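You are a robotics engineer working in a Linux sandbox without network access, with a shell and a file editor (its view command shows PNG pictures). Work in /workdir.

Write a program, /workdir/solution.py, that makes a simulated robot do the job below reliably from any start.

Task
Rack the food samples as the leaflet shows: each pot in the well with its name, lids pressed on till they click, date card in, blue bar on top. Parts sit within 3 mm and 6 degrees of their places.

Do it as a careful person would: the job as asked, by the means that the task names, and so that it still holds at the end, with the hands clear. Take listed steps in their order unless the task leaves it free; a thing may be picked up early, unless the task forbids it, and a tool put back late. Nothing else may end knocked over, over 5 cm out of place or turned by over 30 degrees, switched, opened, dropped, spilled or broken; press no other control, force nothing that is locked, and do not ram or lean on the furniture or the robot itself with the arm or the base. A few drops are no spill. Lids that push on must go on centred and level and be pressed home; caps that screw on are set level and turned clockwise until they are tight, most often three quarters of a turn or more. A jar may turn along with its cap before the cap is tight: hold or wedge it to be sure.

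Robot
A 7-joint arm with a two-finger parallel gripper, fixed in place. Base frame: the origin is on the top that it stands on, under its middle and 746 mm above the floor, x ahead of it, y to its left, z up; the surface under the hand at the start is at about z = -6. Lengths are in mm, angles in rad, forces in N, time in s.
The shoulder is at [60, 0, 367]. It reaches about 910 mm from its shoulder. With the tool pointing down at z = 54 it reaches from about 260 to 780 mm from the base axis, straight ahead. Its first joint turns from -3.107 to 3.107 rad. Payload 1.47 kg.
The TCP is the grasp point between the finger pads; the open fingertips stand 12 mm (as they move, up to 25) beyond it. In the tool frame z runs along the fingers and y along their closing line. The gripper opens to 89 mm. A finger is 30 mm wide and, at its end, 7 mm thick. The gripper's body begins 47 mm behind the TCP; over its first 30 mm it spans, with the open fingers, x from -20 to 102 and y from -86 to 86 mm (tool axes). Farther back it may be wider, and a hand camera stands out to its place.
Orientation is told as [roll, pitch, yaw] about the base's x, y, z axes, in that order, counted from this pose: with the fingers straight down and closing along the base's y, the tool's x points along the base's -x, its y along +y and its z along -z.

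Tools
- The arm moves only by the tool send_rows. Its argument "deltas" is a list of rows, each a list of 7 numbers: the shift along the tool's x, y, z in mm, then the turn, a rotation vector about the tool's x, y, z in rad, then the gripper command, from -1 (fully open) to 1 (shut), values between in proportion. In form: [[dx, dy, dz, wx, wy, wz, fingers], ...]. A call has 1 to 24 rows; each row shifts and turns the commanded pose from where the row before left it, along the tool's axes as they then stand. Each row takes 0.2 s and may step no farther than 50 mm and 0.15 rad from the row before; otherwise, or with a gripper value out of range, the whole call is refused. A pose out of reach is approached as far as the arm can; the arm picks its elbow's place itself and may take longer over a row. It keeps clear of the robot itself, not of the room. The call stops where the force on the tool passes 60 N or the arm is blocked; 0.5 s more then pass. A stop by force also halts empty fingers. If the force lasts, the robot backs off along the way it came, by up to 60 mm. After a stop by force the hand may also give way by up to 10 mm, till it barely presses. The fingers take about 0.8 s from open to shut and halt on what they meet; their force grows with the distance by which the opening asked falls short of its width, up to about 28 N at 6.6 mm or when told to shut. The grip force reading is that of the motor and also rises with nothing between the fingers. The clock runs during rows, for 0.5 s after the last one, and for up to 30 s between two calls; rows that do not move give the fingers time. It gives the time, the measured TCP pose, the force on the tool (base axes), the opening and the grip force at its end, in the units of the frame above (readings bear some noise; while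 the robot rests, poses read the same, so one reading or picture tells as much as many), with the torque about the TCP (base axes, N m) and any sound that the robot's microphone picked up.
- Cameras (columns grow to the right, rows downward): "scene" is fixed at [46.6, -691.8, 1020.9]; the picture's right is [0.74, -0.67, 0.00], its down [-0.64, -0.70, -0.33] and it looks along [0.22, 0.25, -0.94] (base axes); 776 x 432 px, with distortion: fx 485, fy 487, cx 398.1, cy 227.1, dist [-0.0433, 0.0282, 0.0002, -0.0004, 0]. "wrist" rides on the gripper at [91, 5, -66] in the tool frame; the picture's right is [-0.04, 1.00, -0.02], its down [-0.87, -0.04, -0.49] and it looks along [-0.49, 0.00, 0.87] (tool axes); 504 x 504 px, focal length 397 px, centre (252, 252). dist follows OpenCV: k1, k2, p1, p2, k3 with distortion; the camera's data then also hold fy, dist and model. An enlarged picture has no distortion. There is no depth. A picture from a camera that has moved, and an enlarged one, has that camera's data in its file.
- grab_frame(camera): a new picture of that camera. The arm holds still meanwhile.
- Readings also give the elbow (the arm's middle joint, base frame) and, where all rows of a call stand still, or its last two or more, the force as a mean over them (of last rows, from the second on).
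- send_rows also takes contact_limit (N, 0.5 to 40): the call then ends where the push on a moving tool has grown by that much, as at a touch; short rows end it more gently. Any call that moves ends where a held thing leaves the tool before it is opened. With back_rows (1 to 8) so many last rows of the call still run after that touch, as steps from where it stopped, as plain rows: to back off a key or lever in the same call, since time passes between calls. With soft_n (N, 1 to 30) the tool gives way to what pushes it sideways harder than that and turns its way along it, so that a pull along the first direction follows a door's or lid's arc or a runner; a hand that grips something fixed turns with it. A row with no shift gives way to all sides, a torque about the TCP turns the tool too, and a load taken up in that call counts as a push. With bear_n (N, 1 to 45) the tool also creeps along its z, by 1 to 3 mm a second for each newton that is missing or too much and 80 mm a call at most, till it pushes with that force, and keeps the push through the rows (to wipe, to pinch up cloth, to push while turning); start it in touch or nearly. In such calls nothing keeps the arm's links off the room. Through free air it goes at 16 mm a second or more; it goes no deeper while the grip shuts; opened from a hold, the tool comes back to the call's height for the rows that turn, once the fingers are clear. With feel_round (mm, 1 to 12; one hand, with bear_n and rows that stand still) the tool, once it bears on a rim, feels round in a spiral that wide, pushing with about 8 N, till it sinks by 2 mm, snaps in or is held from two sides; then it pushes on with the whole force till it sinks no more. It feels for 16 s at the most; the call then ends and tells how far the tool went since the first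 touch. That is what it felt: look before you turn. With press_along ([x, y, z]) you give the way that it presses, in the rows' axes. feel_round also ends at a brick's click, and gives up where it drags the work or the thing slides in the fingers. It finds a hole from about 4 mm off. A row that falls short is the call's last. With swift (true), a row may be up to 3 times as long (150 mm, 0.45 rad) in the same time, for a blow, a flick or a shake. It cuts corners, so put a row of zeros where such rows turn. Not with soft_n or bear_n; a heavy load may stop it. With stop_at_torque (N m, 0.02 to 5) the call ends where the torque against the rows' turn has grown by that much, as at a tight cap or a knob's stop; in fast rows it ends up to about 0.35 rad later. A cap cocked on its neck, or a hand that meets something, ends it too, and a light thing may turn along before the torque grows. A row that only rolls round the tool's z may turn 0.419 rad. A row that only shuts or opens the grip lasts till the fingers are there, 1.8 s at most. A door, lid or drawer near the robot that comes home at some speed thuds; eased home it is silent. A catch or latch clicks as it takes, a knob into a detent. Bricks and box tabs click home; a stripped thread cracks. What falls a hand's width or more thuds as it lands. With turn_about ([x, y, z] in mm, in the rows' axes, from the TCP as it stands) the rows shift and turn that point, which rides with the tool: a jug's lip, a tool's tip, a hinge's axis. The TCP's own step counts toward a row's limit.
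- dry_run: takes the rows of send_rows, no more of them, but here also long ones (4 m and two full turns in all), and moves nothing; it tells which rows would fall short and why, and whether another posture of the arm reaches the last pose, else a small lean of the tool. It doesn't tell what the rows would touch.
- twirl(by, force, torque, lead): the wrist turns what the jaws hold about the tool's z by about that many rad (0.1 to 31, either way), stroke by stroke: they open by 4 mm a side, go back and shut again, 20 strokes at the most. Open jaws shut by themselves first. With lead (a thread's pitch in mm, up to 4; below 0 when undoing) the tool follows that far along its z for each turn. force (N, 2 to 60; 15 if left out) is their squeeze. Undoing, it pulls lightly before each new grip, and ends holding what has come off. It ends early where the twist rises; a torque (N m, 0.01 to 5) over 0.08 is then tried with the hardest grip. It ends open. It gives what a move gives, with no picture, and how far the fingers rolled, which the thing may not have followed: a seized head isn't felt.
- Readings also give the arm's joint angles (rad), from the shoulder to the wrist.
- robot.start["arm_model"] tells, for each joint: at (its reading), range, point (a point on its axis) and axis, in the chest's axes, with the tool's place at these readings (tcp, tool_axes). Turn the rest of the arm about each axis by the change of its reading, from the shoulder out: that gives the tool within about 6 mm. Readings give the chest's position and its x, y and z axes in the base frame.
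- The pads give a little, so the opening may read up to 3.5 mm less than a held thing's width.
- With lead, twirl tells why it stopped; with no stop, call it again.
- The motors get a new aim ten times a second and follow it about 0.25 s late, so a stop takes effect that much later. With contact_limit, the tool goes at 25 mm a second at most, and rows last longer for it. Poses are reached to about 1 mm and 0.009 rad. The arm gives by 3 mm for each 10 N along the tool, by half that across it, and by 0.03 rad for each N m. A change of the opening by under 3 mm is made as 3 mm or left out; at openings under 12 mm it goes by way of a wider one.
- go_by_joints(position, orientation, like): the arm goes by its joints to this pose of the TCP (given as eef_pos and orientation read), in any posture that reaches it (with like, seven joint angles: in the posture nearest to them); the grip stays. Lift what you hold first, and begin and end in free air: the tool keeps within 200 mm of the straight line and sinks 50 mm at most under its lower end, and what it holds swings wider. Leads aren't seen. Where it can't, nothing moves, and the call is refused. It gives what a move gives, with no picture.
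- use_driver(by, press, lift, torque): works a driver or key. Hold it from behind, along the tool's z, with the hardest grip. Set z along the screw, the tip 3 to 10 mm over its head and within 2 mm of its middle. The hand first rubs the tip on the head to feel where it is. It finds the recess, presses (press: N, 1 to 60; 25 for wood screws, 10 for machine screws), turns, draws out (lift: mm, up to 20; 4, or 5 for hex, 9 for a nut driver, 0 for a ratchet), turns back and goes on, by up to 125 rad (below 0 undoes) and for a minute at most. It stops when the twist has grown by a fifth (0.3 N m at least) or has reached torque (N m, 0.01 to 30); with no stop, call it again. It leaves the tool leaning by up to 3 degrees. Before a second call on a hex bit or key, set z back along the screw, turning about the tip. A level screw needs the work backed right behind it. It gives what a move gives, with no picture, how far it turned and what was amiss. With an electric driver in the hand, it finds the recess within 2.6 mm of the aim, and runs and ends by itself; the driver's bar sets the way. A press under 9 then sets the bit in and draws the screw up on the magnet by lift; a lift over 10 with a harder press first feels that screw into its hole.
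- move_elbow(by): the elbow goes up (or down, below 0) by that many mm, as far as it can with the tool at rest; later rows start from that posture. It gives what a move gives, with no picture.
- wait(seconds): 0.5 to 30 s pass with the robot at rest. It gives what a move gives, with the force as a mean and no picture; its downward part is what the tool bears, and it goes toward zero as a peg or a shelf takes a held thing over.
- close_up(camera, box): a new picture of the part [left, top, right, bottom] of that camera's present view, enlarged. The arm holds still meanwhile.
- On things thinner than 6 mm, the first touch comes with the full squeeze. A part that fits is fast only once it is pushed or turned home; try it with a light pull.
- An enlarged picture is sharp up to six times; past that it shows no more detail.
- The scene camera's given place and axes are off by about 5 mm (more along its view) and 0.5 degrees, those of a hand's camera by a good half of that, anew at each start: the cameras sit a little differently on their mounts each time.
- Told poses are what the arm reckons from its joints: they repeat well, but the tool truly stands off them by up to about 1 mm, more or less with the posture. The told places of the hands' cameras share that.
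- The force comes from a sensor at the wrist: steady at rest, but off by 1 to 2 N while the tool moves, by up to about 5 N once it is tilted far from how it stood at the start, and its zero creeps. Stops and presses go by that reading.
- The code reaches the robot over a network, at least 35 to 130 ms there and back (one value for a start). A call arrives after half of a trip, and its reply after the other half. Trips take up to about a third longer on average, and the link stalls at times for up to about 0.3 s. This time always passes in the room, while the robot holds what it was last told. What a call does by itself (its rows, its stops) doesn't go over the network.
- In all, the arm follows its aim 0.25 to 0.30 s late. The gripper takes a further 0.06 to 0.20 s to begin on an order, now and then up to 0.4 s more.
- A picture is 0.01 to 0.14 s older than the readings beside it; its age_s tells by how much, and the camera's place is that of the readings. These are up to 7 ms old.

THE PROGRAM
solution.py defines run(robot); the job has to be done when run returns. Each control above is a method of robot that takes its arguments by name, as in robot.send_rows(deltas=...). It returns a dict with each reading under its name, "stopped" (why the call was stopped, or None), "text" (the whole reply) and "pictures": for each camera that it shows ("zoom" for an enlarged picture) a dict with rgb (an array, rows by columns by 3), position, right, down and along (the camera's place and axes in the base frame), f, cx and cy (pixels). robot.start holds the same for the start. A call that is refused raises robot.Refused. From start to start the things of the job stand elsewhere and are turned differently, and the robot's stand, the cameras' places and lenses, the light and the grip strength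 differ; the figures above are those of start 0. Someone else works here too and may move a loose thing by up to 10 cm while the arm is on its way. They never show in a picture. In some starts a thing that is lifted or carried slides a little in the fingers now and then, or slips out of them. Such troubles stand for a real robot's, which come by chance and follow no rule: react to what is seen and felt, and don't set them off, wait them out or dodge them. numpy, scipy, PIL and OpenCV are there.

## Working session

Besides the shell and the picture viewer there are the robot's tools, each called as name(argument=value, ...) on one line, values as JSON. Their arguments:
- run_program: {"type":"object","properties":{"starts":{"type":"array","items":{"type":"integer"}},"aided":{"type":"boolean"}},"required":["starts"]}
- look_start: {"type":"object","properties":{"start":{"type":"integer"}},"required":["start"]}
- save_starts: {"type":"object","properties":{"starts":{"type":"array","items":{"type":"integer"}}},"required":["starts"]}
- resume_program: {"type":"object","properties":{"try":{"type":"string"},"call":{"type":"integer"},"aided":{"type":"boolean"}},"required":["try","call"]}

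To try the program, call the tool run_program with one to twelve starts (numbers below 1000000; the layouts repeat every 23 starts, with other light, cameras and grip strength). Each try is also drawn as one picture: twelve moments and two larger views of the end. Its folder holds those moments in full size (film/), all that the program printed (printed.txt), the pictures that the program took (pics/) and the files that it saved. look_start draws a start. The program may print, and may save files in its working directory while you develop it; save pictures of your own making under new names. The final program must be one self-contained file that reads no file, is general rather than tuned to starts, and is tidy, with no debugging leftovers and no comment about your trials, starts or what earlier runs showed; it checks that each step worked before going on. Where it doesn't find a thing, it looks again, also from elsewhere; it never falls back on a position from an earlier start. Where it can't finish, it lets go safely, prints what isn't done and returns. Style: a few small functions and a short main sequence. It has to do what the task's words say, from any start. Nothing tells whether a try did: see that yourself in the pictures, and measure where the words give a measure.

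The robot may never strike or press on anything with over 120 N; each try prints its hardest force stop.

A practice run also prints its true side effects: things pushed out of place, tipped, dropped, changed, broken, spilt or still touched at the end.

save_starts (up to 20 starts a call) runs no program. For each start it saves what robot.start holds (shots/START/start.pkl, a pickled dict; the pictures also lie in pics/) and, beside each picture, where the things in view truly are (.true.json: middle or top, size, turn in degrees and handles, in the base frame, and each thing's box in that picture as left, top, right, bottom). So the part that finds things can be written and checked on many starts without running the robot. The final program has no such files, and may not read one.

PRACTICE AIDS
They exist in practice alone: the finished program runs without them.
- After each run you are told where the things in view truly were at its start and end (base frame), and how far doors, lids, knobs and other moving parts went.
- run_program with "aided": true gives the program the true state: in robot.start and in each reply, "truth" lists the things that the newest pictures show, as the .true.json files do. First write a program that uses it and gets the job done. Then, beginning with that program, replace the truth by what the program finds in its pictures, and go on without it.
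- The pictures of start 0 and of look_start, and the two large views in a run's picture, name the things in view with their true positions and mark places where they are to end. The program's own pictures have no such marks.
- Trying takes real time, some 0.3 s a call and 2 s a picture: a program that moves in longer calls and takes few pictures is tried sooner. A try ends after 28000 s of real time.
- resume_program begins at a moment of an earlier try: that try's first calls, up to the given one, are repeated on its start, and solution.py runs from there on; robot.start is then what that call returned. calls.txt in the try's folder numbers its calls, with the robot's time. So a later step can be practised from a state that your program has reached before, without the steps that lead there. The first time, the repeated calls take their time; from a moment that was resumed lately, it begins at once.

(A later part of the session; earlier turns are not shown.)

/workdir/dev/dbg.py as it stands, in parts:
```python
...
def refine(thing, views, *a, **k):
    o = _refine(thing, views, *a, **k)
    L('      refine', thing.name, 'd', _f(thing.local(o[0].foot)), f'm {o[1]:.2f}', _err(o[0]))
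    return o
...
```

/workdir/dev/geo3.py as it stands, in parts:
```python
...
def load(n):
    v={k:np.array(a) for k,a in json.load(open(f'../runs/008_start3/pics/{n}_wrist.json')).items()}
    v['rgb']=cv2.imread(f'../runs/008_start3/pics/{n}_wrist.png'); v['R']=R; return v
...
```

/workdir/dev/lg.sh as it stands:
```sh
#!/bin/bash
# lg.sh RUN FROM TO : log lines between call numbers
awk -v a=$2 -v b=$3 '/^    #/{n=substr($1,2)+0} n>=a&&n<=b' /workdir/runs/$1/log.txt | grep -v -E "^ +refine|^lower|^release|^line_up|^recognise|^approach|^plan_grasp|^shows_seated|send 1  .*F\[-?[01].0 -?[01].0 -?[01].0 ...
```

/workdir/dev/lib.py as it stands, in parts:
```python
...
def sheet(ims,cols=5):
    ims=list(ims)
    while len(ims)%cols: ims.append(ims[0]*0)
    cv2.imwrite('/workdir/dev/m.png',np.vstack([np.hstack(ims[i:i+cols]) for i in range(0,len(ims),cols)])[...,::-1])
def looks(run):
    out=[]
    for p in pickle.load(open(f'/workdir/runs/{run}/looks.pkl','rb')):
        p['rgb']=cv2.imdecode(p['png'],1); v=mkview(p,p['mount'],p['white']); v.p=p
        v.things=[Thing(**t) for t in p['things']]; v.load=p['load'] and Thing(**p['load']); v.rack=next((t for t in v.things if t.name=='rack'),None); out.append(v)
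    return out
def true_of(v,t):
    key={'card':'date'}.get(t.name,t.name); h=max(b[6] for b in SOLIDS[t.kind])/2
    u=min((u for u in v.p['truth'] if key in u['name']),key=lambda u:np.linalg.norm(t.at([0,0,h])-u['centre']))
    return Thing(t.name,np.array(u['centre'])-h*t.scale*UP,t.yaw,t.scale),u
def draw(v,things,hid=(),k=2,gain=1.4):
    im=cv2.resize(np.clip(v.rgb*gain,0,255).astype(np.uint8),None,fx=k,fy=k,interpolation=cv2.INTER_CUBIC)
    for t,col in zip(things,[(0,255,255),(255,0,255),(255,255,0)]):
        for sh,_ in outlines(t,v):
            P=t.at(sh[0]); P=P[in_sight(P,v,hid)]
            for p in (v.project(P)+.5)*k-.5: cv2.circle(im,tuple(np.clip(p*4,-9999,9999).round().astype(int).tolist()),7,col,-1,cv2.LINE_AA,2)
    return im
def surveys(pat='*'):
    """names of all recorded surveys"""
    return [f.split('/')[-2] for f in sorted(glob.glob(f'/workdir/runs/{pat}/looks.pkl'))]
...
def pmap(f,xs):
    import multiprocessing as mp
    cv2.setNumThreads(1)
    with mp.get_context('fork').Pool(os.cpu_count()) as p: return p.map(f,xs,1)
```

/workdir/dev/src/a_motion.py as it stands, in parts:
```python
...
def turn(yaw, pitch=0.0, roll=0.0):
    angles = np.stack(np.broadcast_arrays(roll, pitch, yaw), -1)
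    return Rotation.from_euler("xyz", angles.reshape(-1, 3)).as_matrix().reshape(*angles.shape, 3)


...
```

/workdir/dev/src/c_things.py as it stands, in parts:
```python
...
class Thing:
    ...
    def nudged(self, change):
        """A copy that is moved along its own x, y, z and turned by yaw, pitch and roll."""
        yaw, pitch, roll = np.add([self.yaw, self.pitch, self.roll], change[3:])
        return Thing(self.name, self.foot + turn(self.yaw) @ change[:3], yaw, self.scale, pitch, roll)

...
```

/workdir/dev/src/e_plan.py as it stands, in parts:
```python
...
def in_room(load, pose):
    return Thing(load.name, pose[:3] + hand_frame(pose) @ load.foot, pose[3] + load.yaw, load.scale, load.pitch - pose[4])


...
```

View /workdir/dev/m.png

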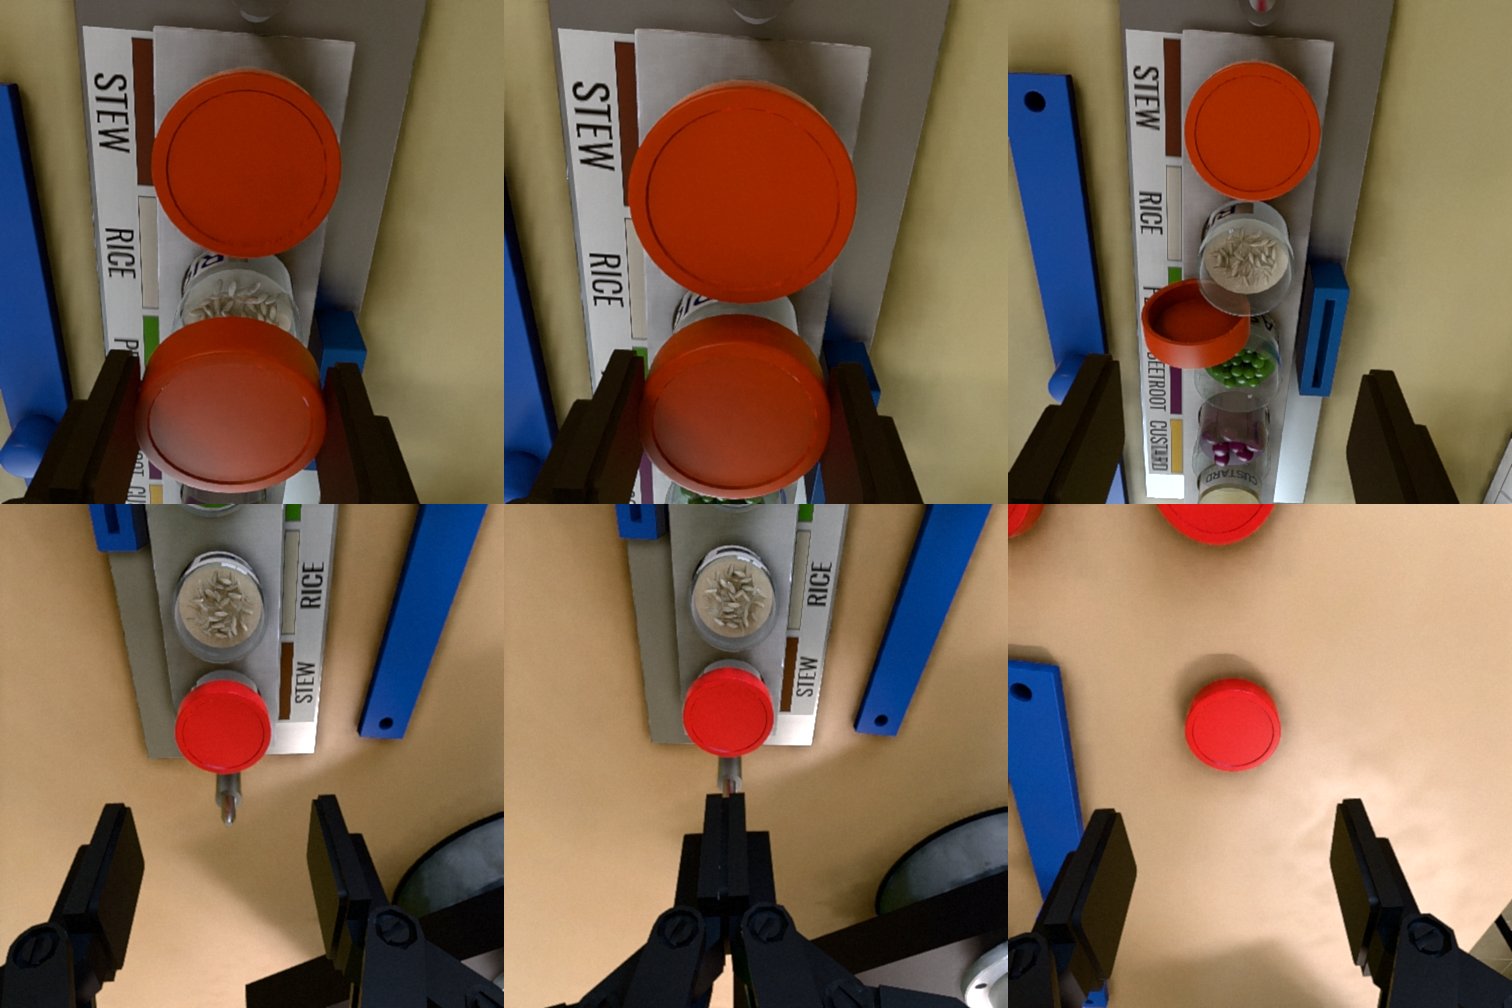

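```bash
cd /workdir/dev && ./lg.sh 026_start53 200 222; cat src/b_camera.py src/c_things.py
```

```text
-> [397.5 -108.12 23 -0.79 0] stretch 295 spin -0.5 
#201 go_b 0  t329 [546 -155 344.9] [0 0 2.83] F[0 0 0] w67.3/0 q[-0.3 0.1 0 1.8 0 1.2 0]  
#202 send 10  t331 [397.5 -108.2 93.4] [0 0 2.35] F[0 0 0] w67.3/0 q[-0.3 0.2 0 2.7 0 0.3 0.5]  
look 38 #204
-> err[-1.6 1.9 -9.3] tilt 0/0 true 0
-> hollow [0.83 0.9 0.99]
take lid lid
#206 send 13 cl8 t336 [397.6 -104.6 23.1] [0 0 2.35] F[0 0 0] w67.3/0 q[-0.3 0.5 0 2.6 0 0.1 0.5]  
#207 send 1  t338 [397.4 -104.6 23.3] [0 0 2.35] F[0 0 0] w44.9/20 q[-0.3 0.5 0 2.6 0 0.1 0.5]  
#208 send 4  t340 [397.5 -104.7 43.9] [0 0 2.35] F[0 0 0] w44.9/20 q[-0.3 0.4 0 2.6 0 0.1 0.5]  
insert
#209 send 13  t343 [374.6 65.1 103.4] [0 0 2.55] F[0 0 0] w44.9/20 q[0.1 0.1 0.1 2.8 0 0.3 0.8]  
#210 send 1  t344 [374.7 64.9 103.6] [0 0 2.55] F[0 0 0] w44.9/20 q[0.1 0.1 0.1 2.8 0 0.3 0.8]  
look 39 #211
-> load lid [0 0 -25.6] err[-2.4 -0.5 -8.7] tilt 0/0 true 1
#212 send 1  t345 [376.9 62.7 103.7] [0 0 2.55] F[0 0 0] w44.9/20 q[0.1 0.1 0.1 2.8 0 0.3 0.8]  
#213 send 15 cl4 t348 [376.6 63.4 77] [0 0 2.55] F[0 0 2] w44.9/20 q[0.1 0.2 0.1 2.8 -0.1 0.2 0.8]  TOUCH 13
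-> above 0.9
is_home
-> home True 0.9
#215 send 5  t351 [376.3 63.5 147.5] [0 0 2.55] F[0 0 0] w56.8/0 q[0.1 -0.1 0.1 2.8 0 0.5 0.8]  
look 40 #218
-> seated lid [6.2 -1] 0.5 
search rack
#219 send 10  t356 [560.7 99.9 345.4] [0 0 -2.95] F[0 0 0] w56.8/0 q[0.1 0.1 0.1 1.8 0 1.2 0]  
#220 go_b 0  t357 [442.7 55.4 346.9] [0 0.44 -3.05] F[0 0 0] w56.8/0 q[0.8 -0.7 -0.6 2.7 -0.7 0.8 0.6]  
look 41 #222
-> err[0.6 -0.4 -0.3] tilt 0/0 true 0 dyaw -0.5
-> seated lid [7.8 -0.9] 0.8 
search lid

# ---------------------------------------------------------------- pictures

PLAN_STEP = 2.0


def fingertip(opening):
    """How far the fingertips stand beyond the TCP; they swing on links of 55 mm."""
    return np.sqrt(55.0 ** 2 - (opening / 2 - 9) ** 2) - 30


def ramp(value, low, high):
    return np.clip((value - low) / (high - low), 0, 1)


class View:
    """A picture of the hand camera. mount corrects its told place (mm) and axes (mrad)."""

    def __init__(self, picture, tool_axes, opening, mount, white):
        self.picture, self.tool_axes = picture, tool_axes
        self.rgb = np.float32(picture["rgb"] / white)
        self.remount(mount)
        self.clear = self.beside_fingers(opening)

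    def remount(self, mount):
        told = np.stack([self.picture[key] for key in ("right", "down", "along")], 1)
        self.eye = self.picture["position"] + self.tool_axes @ mount[:3]
        self.axes = told @ Rotation.from_rotvec(mount[3:] / 1000).as_matrix()

    def beside_fingers(self, opening):
        mask = np.ones(self.rgb.shape[:2], np.uint8)
        for side in (-1, 1):
            corners = [(x, side * (opening / 2 + y), fingertip(opening) - back) for x in (-18, 18)
                       for y, back in ((-2, -3), (10, -3), (-2, 55), (40, 55))]
            pixels = self.project(self.picture["tcp"] + corners @ self.tool_axes.T)
            cv2.fillConvexPoly(mask, cv2.convexHull(pixels.astype(np.int32)), 0)
        return mask

    def project(self, points):
        local = (points - self.eye) @ self.axes
        middle = np.array([self.picture["cx"], self.picture["cy"]]) - 0.5
        return middle + self.picture["f"] * local[..., :2] / np.maximum(local[..., 2:], 1.0)

    def read(self, pixels):
        """The colours at a table of pixels, and which of them are in plain sight."""
        pixels = np.clip(pixels, -9, 9999).astype(np.float32)
        return (cv2.remap(self.rgb, pixels, None, cv2.INTER_LINEAR, borderMode=cv2.BORDER_REPLICATE),
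                cv2.remap(self.clear, pixels, None, cv2.INTER_NEAREST) > 0)

    def colours(self, points):
        rgb, seen = self.read(self.project(points).reshape(-1, points.shape[-2], 2))
        return rgb.reshape(points.shape), seen.reshape(points.shape[:-1])

    def plan(self, height):
        """The picture laid onto the level plane at this height: points, colours, what is in sight."""
        far = (height - self.eye[2]) / min(self.axes[2, 2], -0.3)
        line = np.arange(-0.7 * far - 40, 0.7 * far + 40, PLAN_STEP)
        x, y, _ = self.eye + far * self.axes[:, 2]
        points = np.stack(np.meshgrid(x + line, y + line, height), -1)[:, :, 0]
        return (points, *self.colours(points))

    def edges(self, outline, reach, contrast):
        """Looks across an outline for the picture's edges: their pixels, normals and which were found."""
        points, along, outward = outline
        pixels = self.project(points)
        normal = (self.project(points + along) - pixels)[:, ::-1] * [1, -1]
        normal /= np.linalg.norm(normal, axis=1, keepdims=True) + 1e-9
        normal[np.sum((self.project(points + outward) - pixels) * normal, 1) < 0] *= -1
        scale = self.picture["f"] / np.median(np.linalg.norm(points - self.eye, axis=1))
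        steps = np.arange(-1, 1.001, 0.25 / max(reach * scale, 2)) * max(reach * scale, 2)
        line = pixels[:, None] + steps[:, None] * normal[:, None]
        aside = normal[:, None, ::-1] * [1, -1]
        inner, outer = (np.mean([self.read(line + side * normal[:, None] + k * aside)[0] for k in (-1, 0, 1)], 0)
                        for side in (-1, 1))
        strength = ndimage.gaussian_filter1d(contrast(inner, outer), 2, axis=1, mode="nearest")
        best = np.argmax(strength * (1 - 0.3 * (steps / steps[0]) ** 2), 1)
        rows = np.arange(len(best))
        seen = self.read(line)[1].all(1)
        found = seen & (strength[rows, best] > 1) & (best > 0) & (best < len(steps) - 1)
        return line[rows, best], normal, found, seen


def tones(rgb):
    """Hue in degrees, saturation and brightness."""
    hsv = cv2.cvtColor(np.float32(rgb).reshape(-1, 1, 3), cv2.COLOR_RGB2HSV).reshape(np.shape(rgb))
    return np.moveaxis(hsv, -1, 0)


def tint(hue, saturation):
    """A colour as a point of the colour wheel."""
    return saturation * np.exp(1j * np.radians(hue))


def any_step(inner, outer):
    return np.linalg.norm(np.log((outer + 15) / (inner + 15)), axis=-1) / 0.06


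def dark_inside(inner, outer):
    return np.log((outer.mean(-1) + 60) / (inner.mean(-1) + 60)) / 0.04


def light_inside(inner, outer):
    return dark_inside(outer, inner)


def pale_inside(inner, outer):
    return (tones(outer + 10)[1] - tones(inner + 10)[1]) / 0.05


def tinted(*weights):
    """A contrast for things whose red, green and blue stand out from the ground with these weights."""
    return lambda inner, outer: np.log((inner + 25) / (outer + 25)) @ weights


def circle(middle, radius, angles=np.linspace(0, 2 * np.pi, 36, endpoint=False)):
    """A level circle as an outline: points, directions along it and directions outward."""
    return np.stack([middle + radius * way(angles), way(angles + np.pi / 2), way(angles)])


def stroke(start, end, outward, count=10):
    start, end = np.array(start, float), np.array(end, float)
    points = start + np.linspace(0.08, 0.92, count)[:, None] * (end - start)
    return np.stack(np.broadcast_arrays(points, (end - start) / np.linalg.norm(end - start), outward))


def oblong(middle, a, b, counts=(12, 3)):
    """The outline of a rectangle with the half sides a and b (vectors)."""
    middle, a, b = np.array(middle, float), np.array(a, float), np.array(b, float)
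    return np.hstack([stroke(middle + v - u, middle + v + u, v / np.linalg.norm(v), n)
                      for u, w, n in ((a, b, counts[0]), (b, a, counts[1])) for v in (w, -w)])


def fit(views, model, guess, leeway, reaches):
    """Moves a model's numbers till its outlines lie on the pictures' edges.

    model(numbers, view) gives (outline, contrast) pairs; reaches are the search widths of the rounds.
    Gives the numbers and the share of the visible outline that matches.
    """
    guess = numbers = np.array(guess, float)
    for reach in reaches:
        marks = [[view.edges(outline, reach, contrast) for outline, contrast in model(numbers, view)] for view in views]

        def misses(values):
            return np.concatenate([[]] + [np.sum((view.project(outline[0]) - pixels) * normal, 1)[found]
                                          for view, parts in zip(views, marks)
                                          for (outline, _), (pixels, normal, found, _) in zip(model(values, view), parts)])

        def costs(values):
            miss, width = misses(values), max(0.6, reach / 3)
            return np.r_[np.sign(miss) * np.sqrt(np.log1p((miss / width) ** 2)), (values - guess) / leeway]

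        numbers = least_squares(costs, numbers, x_scale=leeway, max_nfev=15, ftol=1e-4).x
    visible = sum(part[3].sum() for parts in marks for part in parts)
    return numbers, np.sum(np.abs(misses(numbers)) < 1.5) / max(visible, 20)



# ---------------------------------------------------------------- the things
# Shapes are given for a rack whose wells are 58 mm apart; all parts share the rack's scale.
# A thing's own frame has its origin under its middle; x runs along the rack and the card, and across the bar.

FOODS = ("stew", "rice", "peas", "beetroot", "custard")
ROUND = ("pot", "lid")
WELL_PITCH, WELL_RADIUS, BLOCK_TOP = 58.0, 20.7, 34.0
SLOT = np.array([0.0, 45.0, 36.0])
WELLS = np.array([[WELL_PITCH * i, 0.0, BLOCK_TOP] for i in range(-2, 3)])
STRIPS = WELLS + [0.0, -38.5, -26.5]
LEAFLET_LEAN = 0.505

# Boxes with rounded corners: x, y, half length, half width, corner radius, bottom, top.
HOLDER = (0, 45, 36.4, 9, 0, 5.8, 36)
SOLIDS = {
    "pot": [(0, 0, 0, 0, 21, 0, 56)],
    "lid": [(0, 0, 0, 0, 24.4, 0, 13.5)],
    "card": [(0, 0, 28, 1.5, 0, 0, 110)],
    "stand": [(0, 0, 40, 22, 0, 0, 24)],
    "bar": [(0, 0, 16, 170, 0, 0, 9), (0, 0, 0, 0, 12, 0, 31)],
    "rack": [(0, -2, 172, 60, 0, 0, 6), (0, 0, 147, 30, 0, 0, 34), HOLDER,
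             (-158, 0, 0, 0, 7, 0, 89), (158, 0, 0, 0, 7, 0, 89)],
    "leaflet": [(0, 0, 210, 4, 0, 0, 297)],
    "wall": [(0, 710, 2000, 500, 0, -500, 2000)],
    "robot": [(-3, 48, 138, 173, 0, 68, 100), (0, 0, 0, 0, 105, -20, 100), (60, 0, 0, 0, 70, 100, 430),
              (-110, 180, 0, 0, 40, 100, 1200)],
}
# How a thing is held: its width, the height of the grip on it, and how far the fingertips reach below that.
GRIPS = {"pot": (42.0, 49.5, 19.0), "lid": (48.7, 8.0, 5.5), "card": (3.0, 94.0, 18.0), "bar": (24.0, 21.0, 8.5)}
# How far it may slide down between the fingers and still be held.
HANGS = {"pot": 25.0, "lid": 11.0, "card": 32.0, "bar": 18.0}


@dataclass(eq=False)
class Thing:
    name: str
    foot: np.ndarray
    yaw: float = 0.0
    scale: float = 1.0
    pitch: float = 0.0
    roll: float = 0.0
    fallen: bool = False
    contents: list = field(default_factory=list)

    @property
    def kind(self):
        return "pot" if self.name in FOODS else self.name

    @property
    def has_sides(self):
        return self.kind not in ROUND or self.pitch != 0

    @property
    def axes(self):
        return turn(self.yaw, self.pitch, self.roll)

    @property
    def middle(self):
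        return self.at(SOLIDS[self.kind][0][6] / 2 * UP)

    def at(self, points):
        return self.foot + self.scale * np.asarray(points) @ self.axes.T

    def local(self, points):
        return (points - self.foot) @ self.axes / self.scale

    def outline(self, *parts):
        outline = np.hstack(parts)
        return np.stack([self.at(outline[0]), *(outline[1:] @ self.axes.T)])

    def nudged(self, change):
        """A copy that is moved along its own x, y, z and turned by yaw, pitch and roll."""
        yaw, pitch, roll = np.add([self.yaw, self.pitch, self.roll], change[3:])
        return Thing(self.name, self.foot + turn(self.yaw) @ change[:3], yaw, self.scale, pitch, roll)

    def contents_at(self, place):
        """Where its contents are if it stands at that place."""
        return [replace(part, foot=place.at(self.local(part.foot)), yaw=part.yaw + place.yaw - self.yaw)
                for part in self.contents]

    def settle(self, place):
        for part, moved in zip(self.contents + [self], self.contents_at(place) + [place]):
            part.foot, part.yaw, part.pitch = moved.foot, moved.yaw, QUARTER * round(moved.pitch / QUARTER)

    def distance(self, points):
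        """How far the points are from the thing; below zero inside it."""
        boxes, local = np.array(SOLIDS[self.kind]), self.local(points)[..., None, :]
        off = np.abs(local[..., :2] - boxes[:, :2]) - boxes[:, 2:4]
        beside = beyond(off[..., 0], off[..., 1]) - boxes[:, 4]
        over = np.maximum(boxes[:, 5] - local[..., 2], local[..., 2] - boxes[:, 6])
        return self.scale * beyond(beside, over).min(-1)


def card_in(stand, rack):
    """The card in its stand, its print toward the rack's front."""
    return Thing("card", stand.at([0, 0, 3.85]), nearest_turn(stand.yaw, rack.yaw), stand.scale)


def beyond(a, b):
    return np.hypot(np.maximum(a, 0), np.maximum(b, 0)) + np.minimum(np.maximum(a, b), 0)


def box_outline(eye, box):
    """The silhouette of a box as seen from the eye."""
    x, y, length, width, _, bottom, top = box
    middle, half = np.array([x, y, (top + bottom) / 2]), np.array([length, width, (top - bottom) / 2])
    faces = np.vstack([np.eye(3), -np.eye(3)])
    shown = faces @ (eye - middle) > np.abs(faces) @ half
    strokes = []
    for front, back in product(faces[shown], faces[~shown]):
        edge, along = middle + (front + back) * half, np.cross(front, back) * half
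        if along.any():
            strokes.append(stroke(edge - along, edge + along, front + back, 3 + int(np.abs(along).max() / 4)))
    return np.hstack(strokes)


def drum_outline(eye, heights, radii):
    """The silhouette of a round thing: its flanks, and the far side of an end that is in sight or else its near side."""
    facing, half = np.arctan2(eye[1], eye[0]), np.arccos(min(radii[0] / np.hypot(*eye[:2]), 1))
    spread = np.linspace(-0.95, 0.95, 20)
    near, far = facing + half * spread[1:-1], facing + np.pi + (np.pi - half) * spread
    parts = [circle(heights[0] * UP, radii[0], far if eye[2] < heights[0] else near),
             circle(heights[-1] * UP, radii[-1], far if eye[2] > heights[-1] else near)]
    for side in way(facing + np.array([-half, half])):
        low, high = (radii[i] * side + heights[i] * UP for i in (0, 1))
        parts.append(stroke(low, high, side, int(heights[1] / 4)))
    return np.hstack(parts if half > 0.3 else parts[1:2])


BLOCK_EDGES = oblong([0, 0, BLOCK_TOP], [146.8, 0, 0], [0, 30, 0], (40, 12))
PLATE_EDGES = oblong([0, -1.5, 5.8], [172, 0, 0], [0, 59.6, 0], (30, 14))
STRIP_EDGES = np.hstack([oblong(strip, [26.5, 0, 0], [0, 3.3, 0], (3, 3)) for strip in STRIPS])
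SLOT_EDGES = oblong(SLOT, [29, 0, 0], [0, 2.3, 0], (12, 3))
WELL_EDGES = np.hstack([circle(well, WELL_RADIUS) for well in WELLS])
LEAFLET_EDGES = oblong([0, 0, 150], [210, 0, 0], [0, 0, 148], (12, 10))
FOOD_EDGE = circle(40.3 * UP, 18.3)
RED, BLUE = tinted(10, -10, 0), tinted(-10, 0, 10)


def outlines(thing, view):
    """The edges that a thing shows in a view, in its own frame, each with its kind of contrast."""
    eye = thing.local(view.eye)
    if thing.kind == "rack":
        return [(WELL_EDGES, dark_inside), (SLOT_EDGES, dark_inside), (BLOCK_EDGES, any_step),
                (box_outline(eye, HOLDER), BLUE), (STRIP_EDGES, dark_inside), (PLATE_EDGES, any_step)]
    if thing.kind == "pot":
        food = FOOD_EDGE[:, FOOD_EDGE[2] @ eye * np.sign(eye[2] - 40) < 10]
        return [(drum_outline(eye, (1, 42, 55.8), (19.6, 19.6, 20.3)), any_step), (food, any_step)]
    if thing.kind == "lid":
        return [(drum_outline(eye, (0, 13.2), (24.2, 23.8)), RED)]
    if thing.kind == "leaflet":
        return [(LEAFLET_EDGES, any_step)]
    box = box_outline(eye, SOLIDS[thing.kind][0])
    if thing.kind == "bar":
        return [(box, BLUE), (drum_outline(eye, (9, 30.5), (12, 11.6)), any_step)]
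    if thing.kind == "stand":
        card = box_outline(eye, (0, 0, 28, 1.5, 0, 24, 114))
        return [(box[:, in_sight(thing.at(box[0]), view, [card_in(thing, thing)])], any_step), (card, pale_inside)]
    return [(box, light_inside)]


def in_sight(points, view, others):
    """Which points no other thing hides from the camera."""
    rays = points + np.geomspace(0.025, 0.7, 30)[:, None, None] * (view.eye - points)
    return np.all([np.ones(len(points))] + [other.distance(rays).min(0) > 1 for other in others], 0)


def refine(thing, views, leeway, reaches=(6, 4, 2, 1.2), hiding=()):
    """Fits a thing to the pictures, within a leeway for its x, y, z, yaw, pitch and roll."""
    shapes = {view: [(shape[:, seen], contrast) for shape, contrast in outlines(thing, view)
                     if (seen := in_sight(thing.at(shape[0]), view, hiding)).any()] for view in views}
    free = np.eye(6)[np.nonzero(leeway)]

    def model(values, view):
        moved = thing.nudged(values @ free)
        return [(moved.outline(shape), contrast) for shape, contrast in shapes[view]]

    values, match = fit(views, model, np.zeros(len(free)), free @ leeway, reaches)
    return thing.nudged(values @ free), match


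def best_fit(thing, views, leeway, reaches, hiding):
    """Fits a thing that rests on its foot. The card may lean either way, and it misleads the first guess at its stand."""
    leans = (-0.055, 0.0, 0.055) if thing.kind in ("card", "stand") else (0.0,)
    offsets = (-16, -8, 0, 8, 16) if thing.kind == "stand" else (0,)
    return max((refine(thing.nudged([0, offset + 12 * lean, 0, 0, 0, lean]), views, (*leeway, 0, leans[-1] / 2), reaches, hiding)
                for offset, lean in product(offsets, leans)), key=lambda pair: pair[1])


def calibrate(views, rack):
    """Fits the rack and the camera's mount together to views from several sides."""
    def model(values, view):
        view.remount(values[5:])
        moved = Thing("rack", values[:3], *values[3:5])
        return [(moved.outline(shape), contrast) for shape, contrast in outlines(moved, view)]

    leeway, values = [20, 20, 20, 0.1, 0.1, 3, 3, 3, 5, 5, 5], [*rack.foot, rack.yaw, rack.scale]
    values, _ = fit(views, lambda *case: model(*case)[:1], values + [0] * 6, leeway, (14, 10, 6))
    values, match = fit(views, lambda *case: model(*case)[:3], [*values[:5]] + [0] * 6, leeway, (6, 4, 3, 1.5, 1.5))
    return Thing("rack", values[:3], *values[3:5]), values[5:], match
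```

```bash
cd /workdir/dev && cat > t22.py <<'E'
from lib import *
kind=sys.argv[2]
def one(run):
    out=[]
    for i,v in enumerate(looks(run)):
        if v.load and v.load.kind==kind and v.p['tag'] in('line_up','is_home') and not v.load.pitch>1:
            t=in_room(v.load,v.p['pose']); h=max(b[6] for b in SOLIDS[kind])/2
            try: tr,u=true_of(v,t)
            except ValueError: continue
            hid=[x for x in v.things if x.name=='rack'] if kind!='lid' else []
            fs=[refine(t.nudged([0,0,z,0,0,0]),[v],(2,0.7,4,0,0,0),(4,2,1),hid) for z in eval(sys.argv[3])]
            f,m=max(fs,key=lambda p:p[1])
            e0=(t.foot-tr.foot)@turn(v.p['pose'][3]); e=(f.foot-tr.foot)@turn(v.p['pose'][3])
            out.append((run,i,v.p['tag'],e0,e,m,u['tilt']))
    return out
R=sum(pmap(one,surveys(sys.argv[1])),[])
pickle.dump(R,open('t22.pkl','wb'))
E0=np.array([r[3] for r in R]);E=np.array([r[4] for r in R]);M=np.array([r[5] for r in R])
ok=np.abs(E0[:,2])<2.5
print(len(R),'before',E0[ok].mean(0),E0[ok].std(0),'after',E.mean(0),E.std(0),'m',np.percentile(M,[0,5,50]))
for r in R:
    if np.abs(r[4]).max()>2 or abs(r[3][2])>2.5: print(r[0],r[1],r[2],r[3].round(1),r[4].round(1),round(r[5],2),r[6])
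E
time python3 t22.py '02[3-6]_*' lid '(-8,0,8)' | head -40
```

```text
123 before [-0.27  0.15 -0.06] [0.63 0.51 0.92] after [-1.62  0.17 -2.54] [1.9  0.61 3.08] m [0.5  0.69 0.86]
023_start0 42 line_up [-0.8 -0.7 -1.4] [-3.  -0.  -5.6] 0.83 0
023_start0 46 line_up [-1.3 -0.2 -1.8] [-3.2  0.2 -5.1] 0.79 0
023_start0 50 line_up [-0.7  0.3 -1.4] [-4.4  0.5 -6.3] 0.79 0
023_start12 35 line_up [ 0.1  0.4 -1.8] [-3.2  0.4 -6. ] 0.86 0
023_start12 50 line_up [-0.2  0.4 -0.8] [-2.3  0.7 -5.8] 0.82 0
023_start2 37 line_up [-1.  -0.1  0.3] [-3.7  0.1 -4.6] 0.89 0
023_start2 41 line_up [ 0.3 -0.2  0.7] [-2.9  0.3 -4.5] 0.79 0
023_start2 45 line_up [-0.7 -0.3  0.7] [-2.6  0.1 -4.6] 0.72 0
023_start2 49 line_up [-0.1 -0.   0.1] [-3.9  0.3 -4.9] 0.86 0
023_start3 38 line_up [ 1.2  0.1 -0.8] [-2.2  1.  -6.1] 0.7 1
023_start3 43 line_up [ 0.6 -0.2 -1.6] [-2.4  0.8 -7.4] 0.79 0
023_start3 47 line_up [ 0.4  0.2 -0.4] [-2.4  0.7 -5.9] 0.69 0
023_start3 51 line_up [-0.3  0.4 -0.6] [-2.3  1.3 -5. ] 0.69 0
023_start5 36 line_up [-1.9  1.6 -0.6] [-3.9  1.7 -4.6] 0.89 0
023_start5 40 line_up [-1.   2.  -1.2] [-3.4  1.9 -5.1] 0.86 0
023_start5 49 line_up [-1.2  1.5 -0.2] [-3.9  1.7 -4.9] 0.77 0
024_start9 57 line_up [0.3 0.5 0.8] [-3.7 -0.4 -5.1] 0.87 0
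025_start10 35 line_up [-0.4 -0.1 -0.4] [-3.6 -0.4 -6.2] 0.89 0
025_start10 39 line_up [-0.8 -0.5  0.6] [-3.7 -0.5 -4.7] 0.93 0
025_start10 44 line_up [ 0.7 -0.7 -0.6] [-2.2 -0.5 -4.7] 0.93 0
025_start10 48 line_up [ 0.6 -0.3  0.4] [-3.2 -0.4 -5.1] 0.93 0
025_start11 38 line_up [-0.1 -0.3  0.8] [-3.  -0.1 -6.1] 0.77 0
025_start12 33 line_up [-0.3  0.2 -0.8] [-2.8  0.1 -5.8] 0.89 0
025_start12 37 line_up [ 0.4  0.7 -0.8] [-2.4  0.7 -5.9] 0.86 0
025_start12 41 line_up [ 0.2 -0.2 -1.6] [-1.9  0.  -6.3] 0.86 0
025_start12 45 line_up [ 0.6  0.9 -1.2] [-3.   1.  -6.2] 0.86 0
025_start13 45 line_up [ 0.5 -0.1  0.2] [-2.4 -0.6 -4.2] 0.86 1
025_start13 49 line_up [0.4 0.3 0.2] [-2.4 -0.  -2.9] 0.72 0
025_start13 53 line_up [-0.6 -0.8 -0.7] [-3.6 -1.  -4.3] 0.83 0
025_start14 35 line_up [-0.6 -0.4 -0.2] [-4.5 -0.4 -6. ] 0.79 0
025_start14 42 line_up [-0.9 -0.1 -0.2] [-3.9  0.2 -5.6] 0.77 0
025_start14 46 line_up [-0.9  0.4 -0.1] [-2.5  0.4 -3.6] 0.71 0
025_start14 50 line_up [-0.7  0.6  0.8] [-4.2  0.4 -5.7] 0.73 0
025_start17 38 line_up [-0.2  1.  -1.4] [-4.   0.8 -6.5] 0.79 0
025_start17 42 line_up [0.2 0.3 0.1] [-3.1  0.1 -4.7] 0.93 0
025_start17 46 line_up [-0.7  0.4 -0. ] [-2.8  0.4 -4.5] 0.82 0
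025_start17 51 line_up [-0.7  0.6 -0.2] [-3.6  0.3 -4.6] 0.75 0
025_start6 32 line_up [ 0.3 -0.1  3.5] [0.6 0.1 2.1] 0.86 0
025_start6 36 line_up [ 0.  -0.7  2.9] [-3.7 -0.1 -2.7] 0.76 0
real	0m9.260s
user	0m16.194s
sys	0m1.761s
```

```bash
cd /workdir/dev && cat > t21.py <<'E'
from lib import *
ims=[]
for run,i in (('023_start2',49),('025_start10',35),('025_start17',42),('026_start53',39)):
    v=looks(run)[i]; t=in_room(v.load,v.p['pose']); tr,u=true_of(v,t)
    f,m=max([refine(t.nudged([0,0,z,0,0,0]),[v],(2,0.7,4,0,0,0),(4,2,1)) for z in (-8,0,8)],key=lambda p:p[1])
    im=draw(v,[tr,f],k=3); im[cv2.resize(v.clear,None,fx=3,fy=3)==0,1]+=40
    ims.append(im[780:1512,330:1062])
sheet(ims,2)
E
python3 t21.py
```

```text
(no output)
```

View /workdir/dev/m.png

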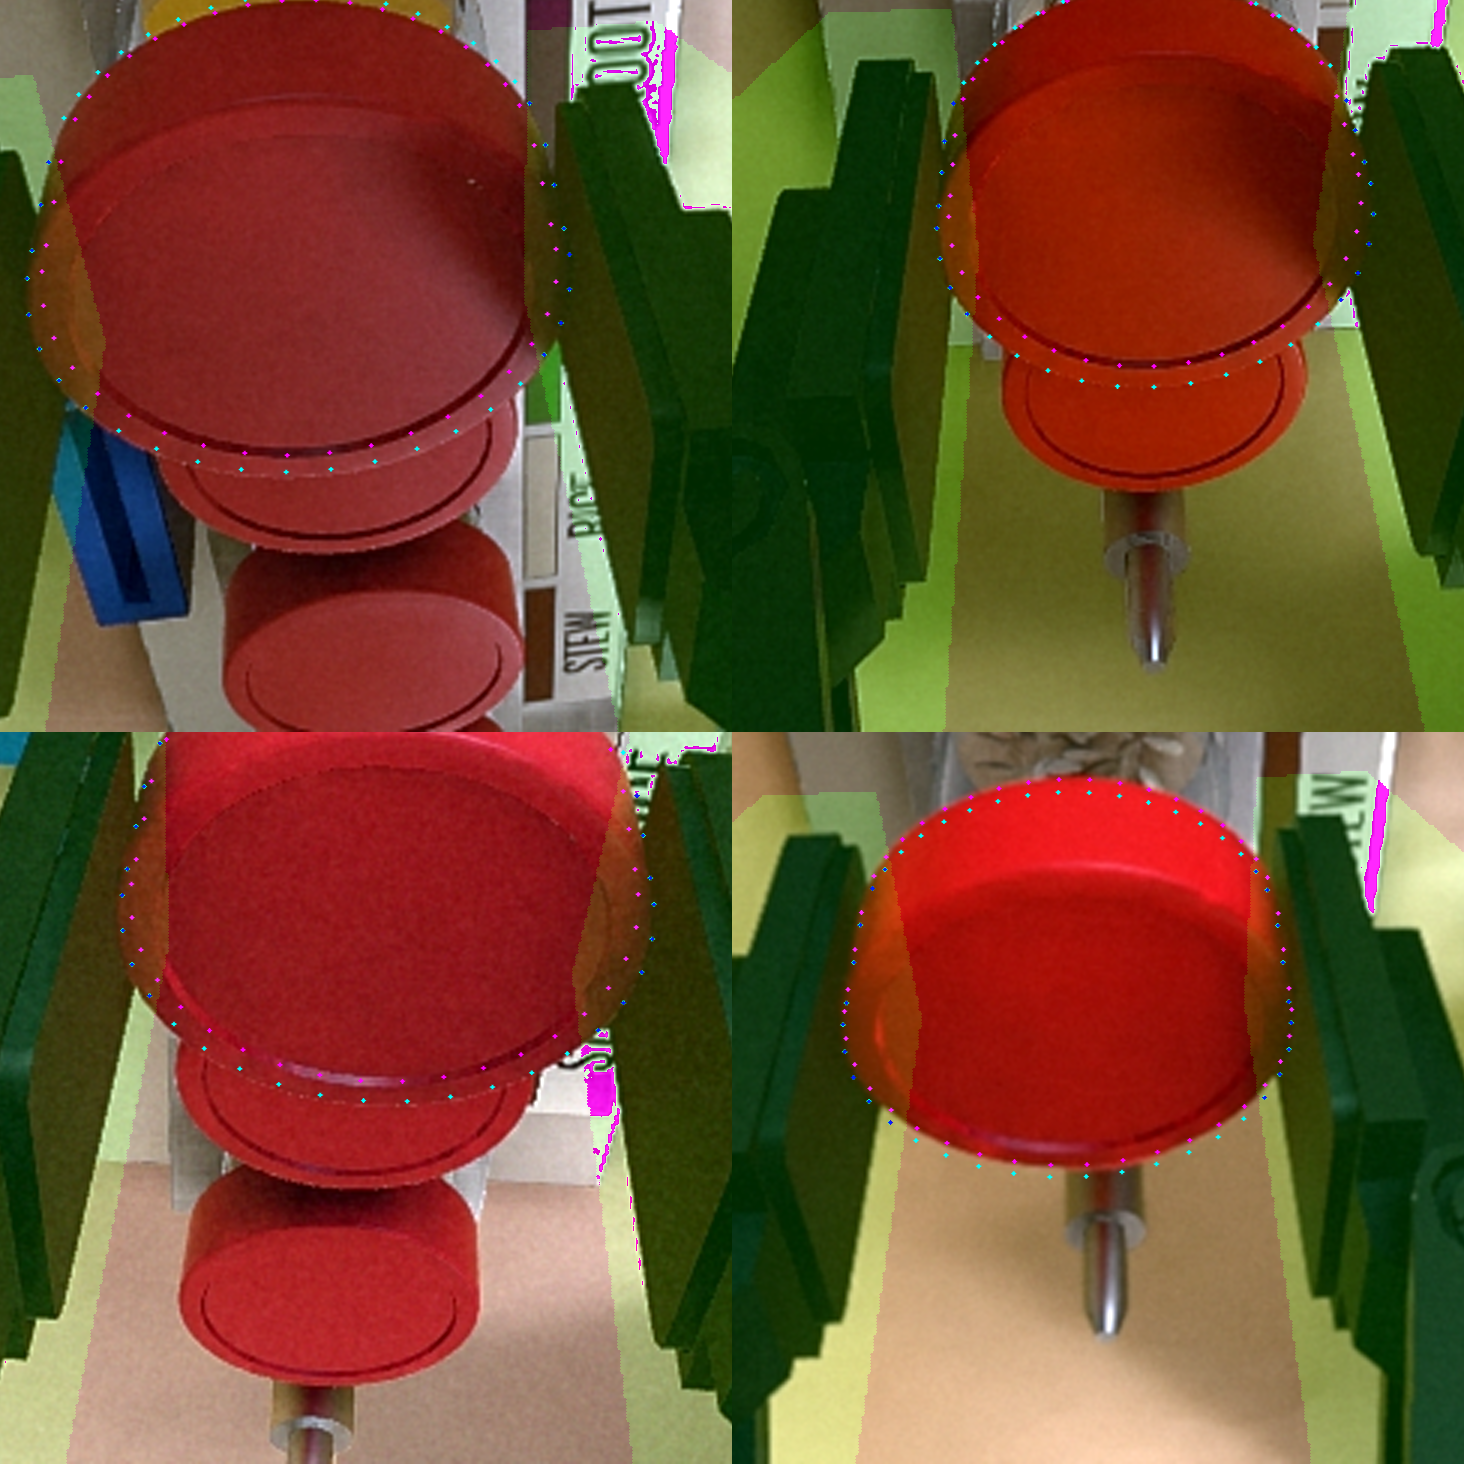

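```bash
cd /workdir/dev && sed -i 's/^            hid=/            v.clear[:]=1; hid=/' t22.py && python3 t22.py '02[3-6]_*' lid '(-8,0,8)' | head -30; python3 t22.py '02[3-6]_*' lid '(0,)' | head -12
```

```text
123 before [-0.27  0.15 -0.06] [0.63 0.51 0.92] after [-0.08  0.21 -0.06] [0.57 0.6  1.02] m [0.59 0.64 0.8 ]
025_start12 29 line_up [-0.2  0.8 -1.4] [ 0.1  1.  -2.4] 0.91 0
025_start12 41 line_up [ 0.2 -0.2 -1.6] [ 0.4  0.2 -2.3] 0.75 0
025_start6 32 line_up [ 0.3 -0.1  3.5] [0.8 0.2 2.2] 0.98 0
025_start6 36 line_up [ 0.  -0.7  2.9] [-0.5 -0.1  2.3] 0.75 0
025_start6 40 line_up [-0.5 -0.2  2.5] [0.6 0.4 2.6] 0.89 1
025_start6 44 line_up [ 1.7 -0.1  3.1] [0.6 0.3 2.9] 0.84 0
025_start6 48 line_up [ 1.2 -0.2  2.5] [0.1 0.2 3.1] 0.73 1
026_start19 36 line_up [-1.1  0.6  2.5] [0.4 0.5 2.3] 0.98 0
026_start53 39 line_up [-2.4 -0.5 -8.7] [ 1.1 -0.1 -0.7] 0.98 1
123 before [-0.27  0.15 -0.06] [0.63 0.51 0.92] after [-0.08  0.21 -0.06] [0.57 0.6  1.02] m [0.59 0.64 0.8 ]
025_start12 29 line_up [-0.2  0.8 -1.4] [ 0.1  1.  -2.4] 0.91 0
025_start12 41 line_up [ 0.2 -0.2 -1.6] [ 0.4  0.2 -2.3] 0.75 0
025_start6 32 line_up [ 0.3 -0.1  3.5] [0.8 0.2 2.2] 0.98 0
025_start6 36 line_up [ 0.  -0.7  2.9] [-0.5 -0.1  2.3] 0.75 0
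025_start6 40 line_up [-0.5 -0.2  2.5] [0.6 0.4 2.6] 0.89 1
025_start6 44 line_up [ 1.7 -0.1  3.1] [0.6 0.3 2.9] 0.84 0
025_start6 48 line_up [ 1.2 -0.2  2.5] [0.1 0.2 3.1] 0.73 1
026_start19 36 line_up [-1.1  0.6  2.5] [0.4 0.5 2.3] 0.98 0
026_start53 39 line_up [-2.4 -0.5 -8.7] [ 1.1 -0.1 -0.7] 0.98 1
```

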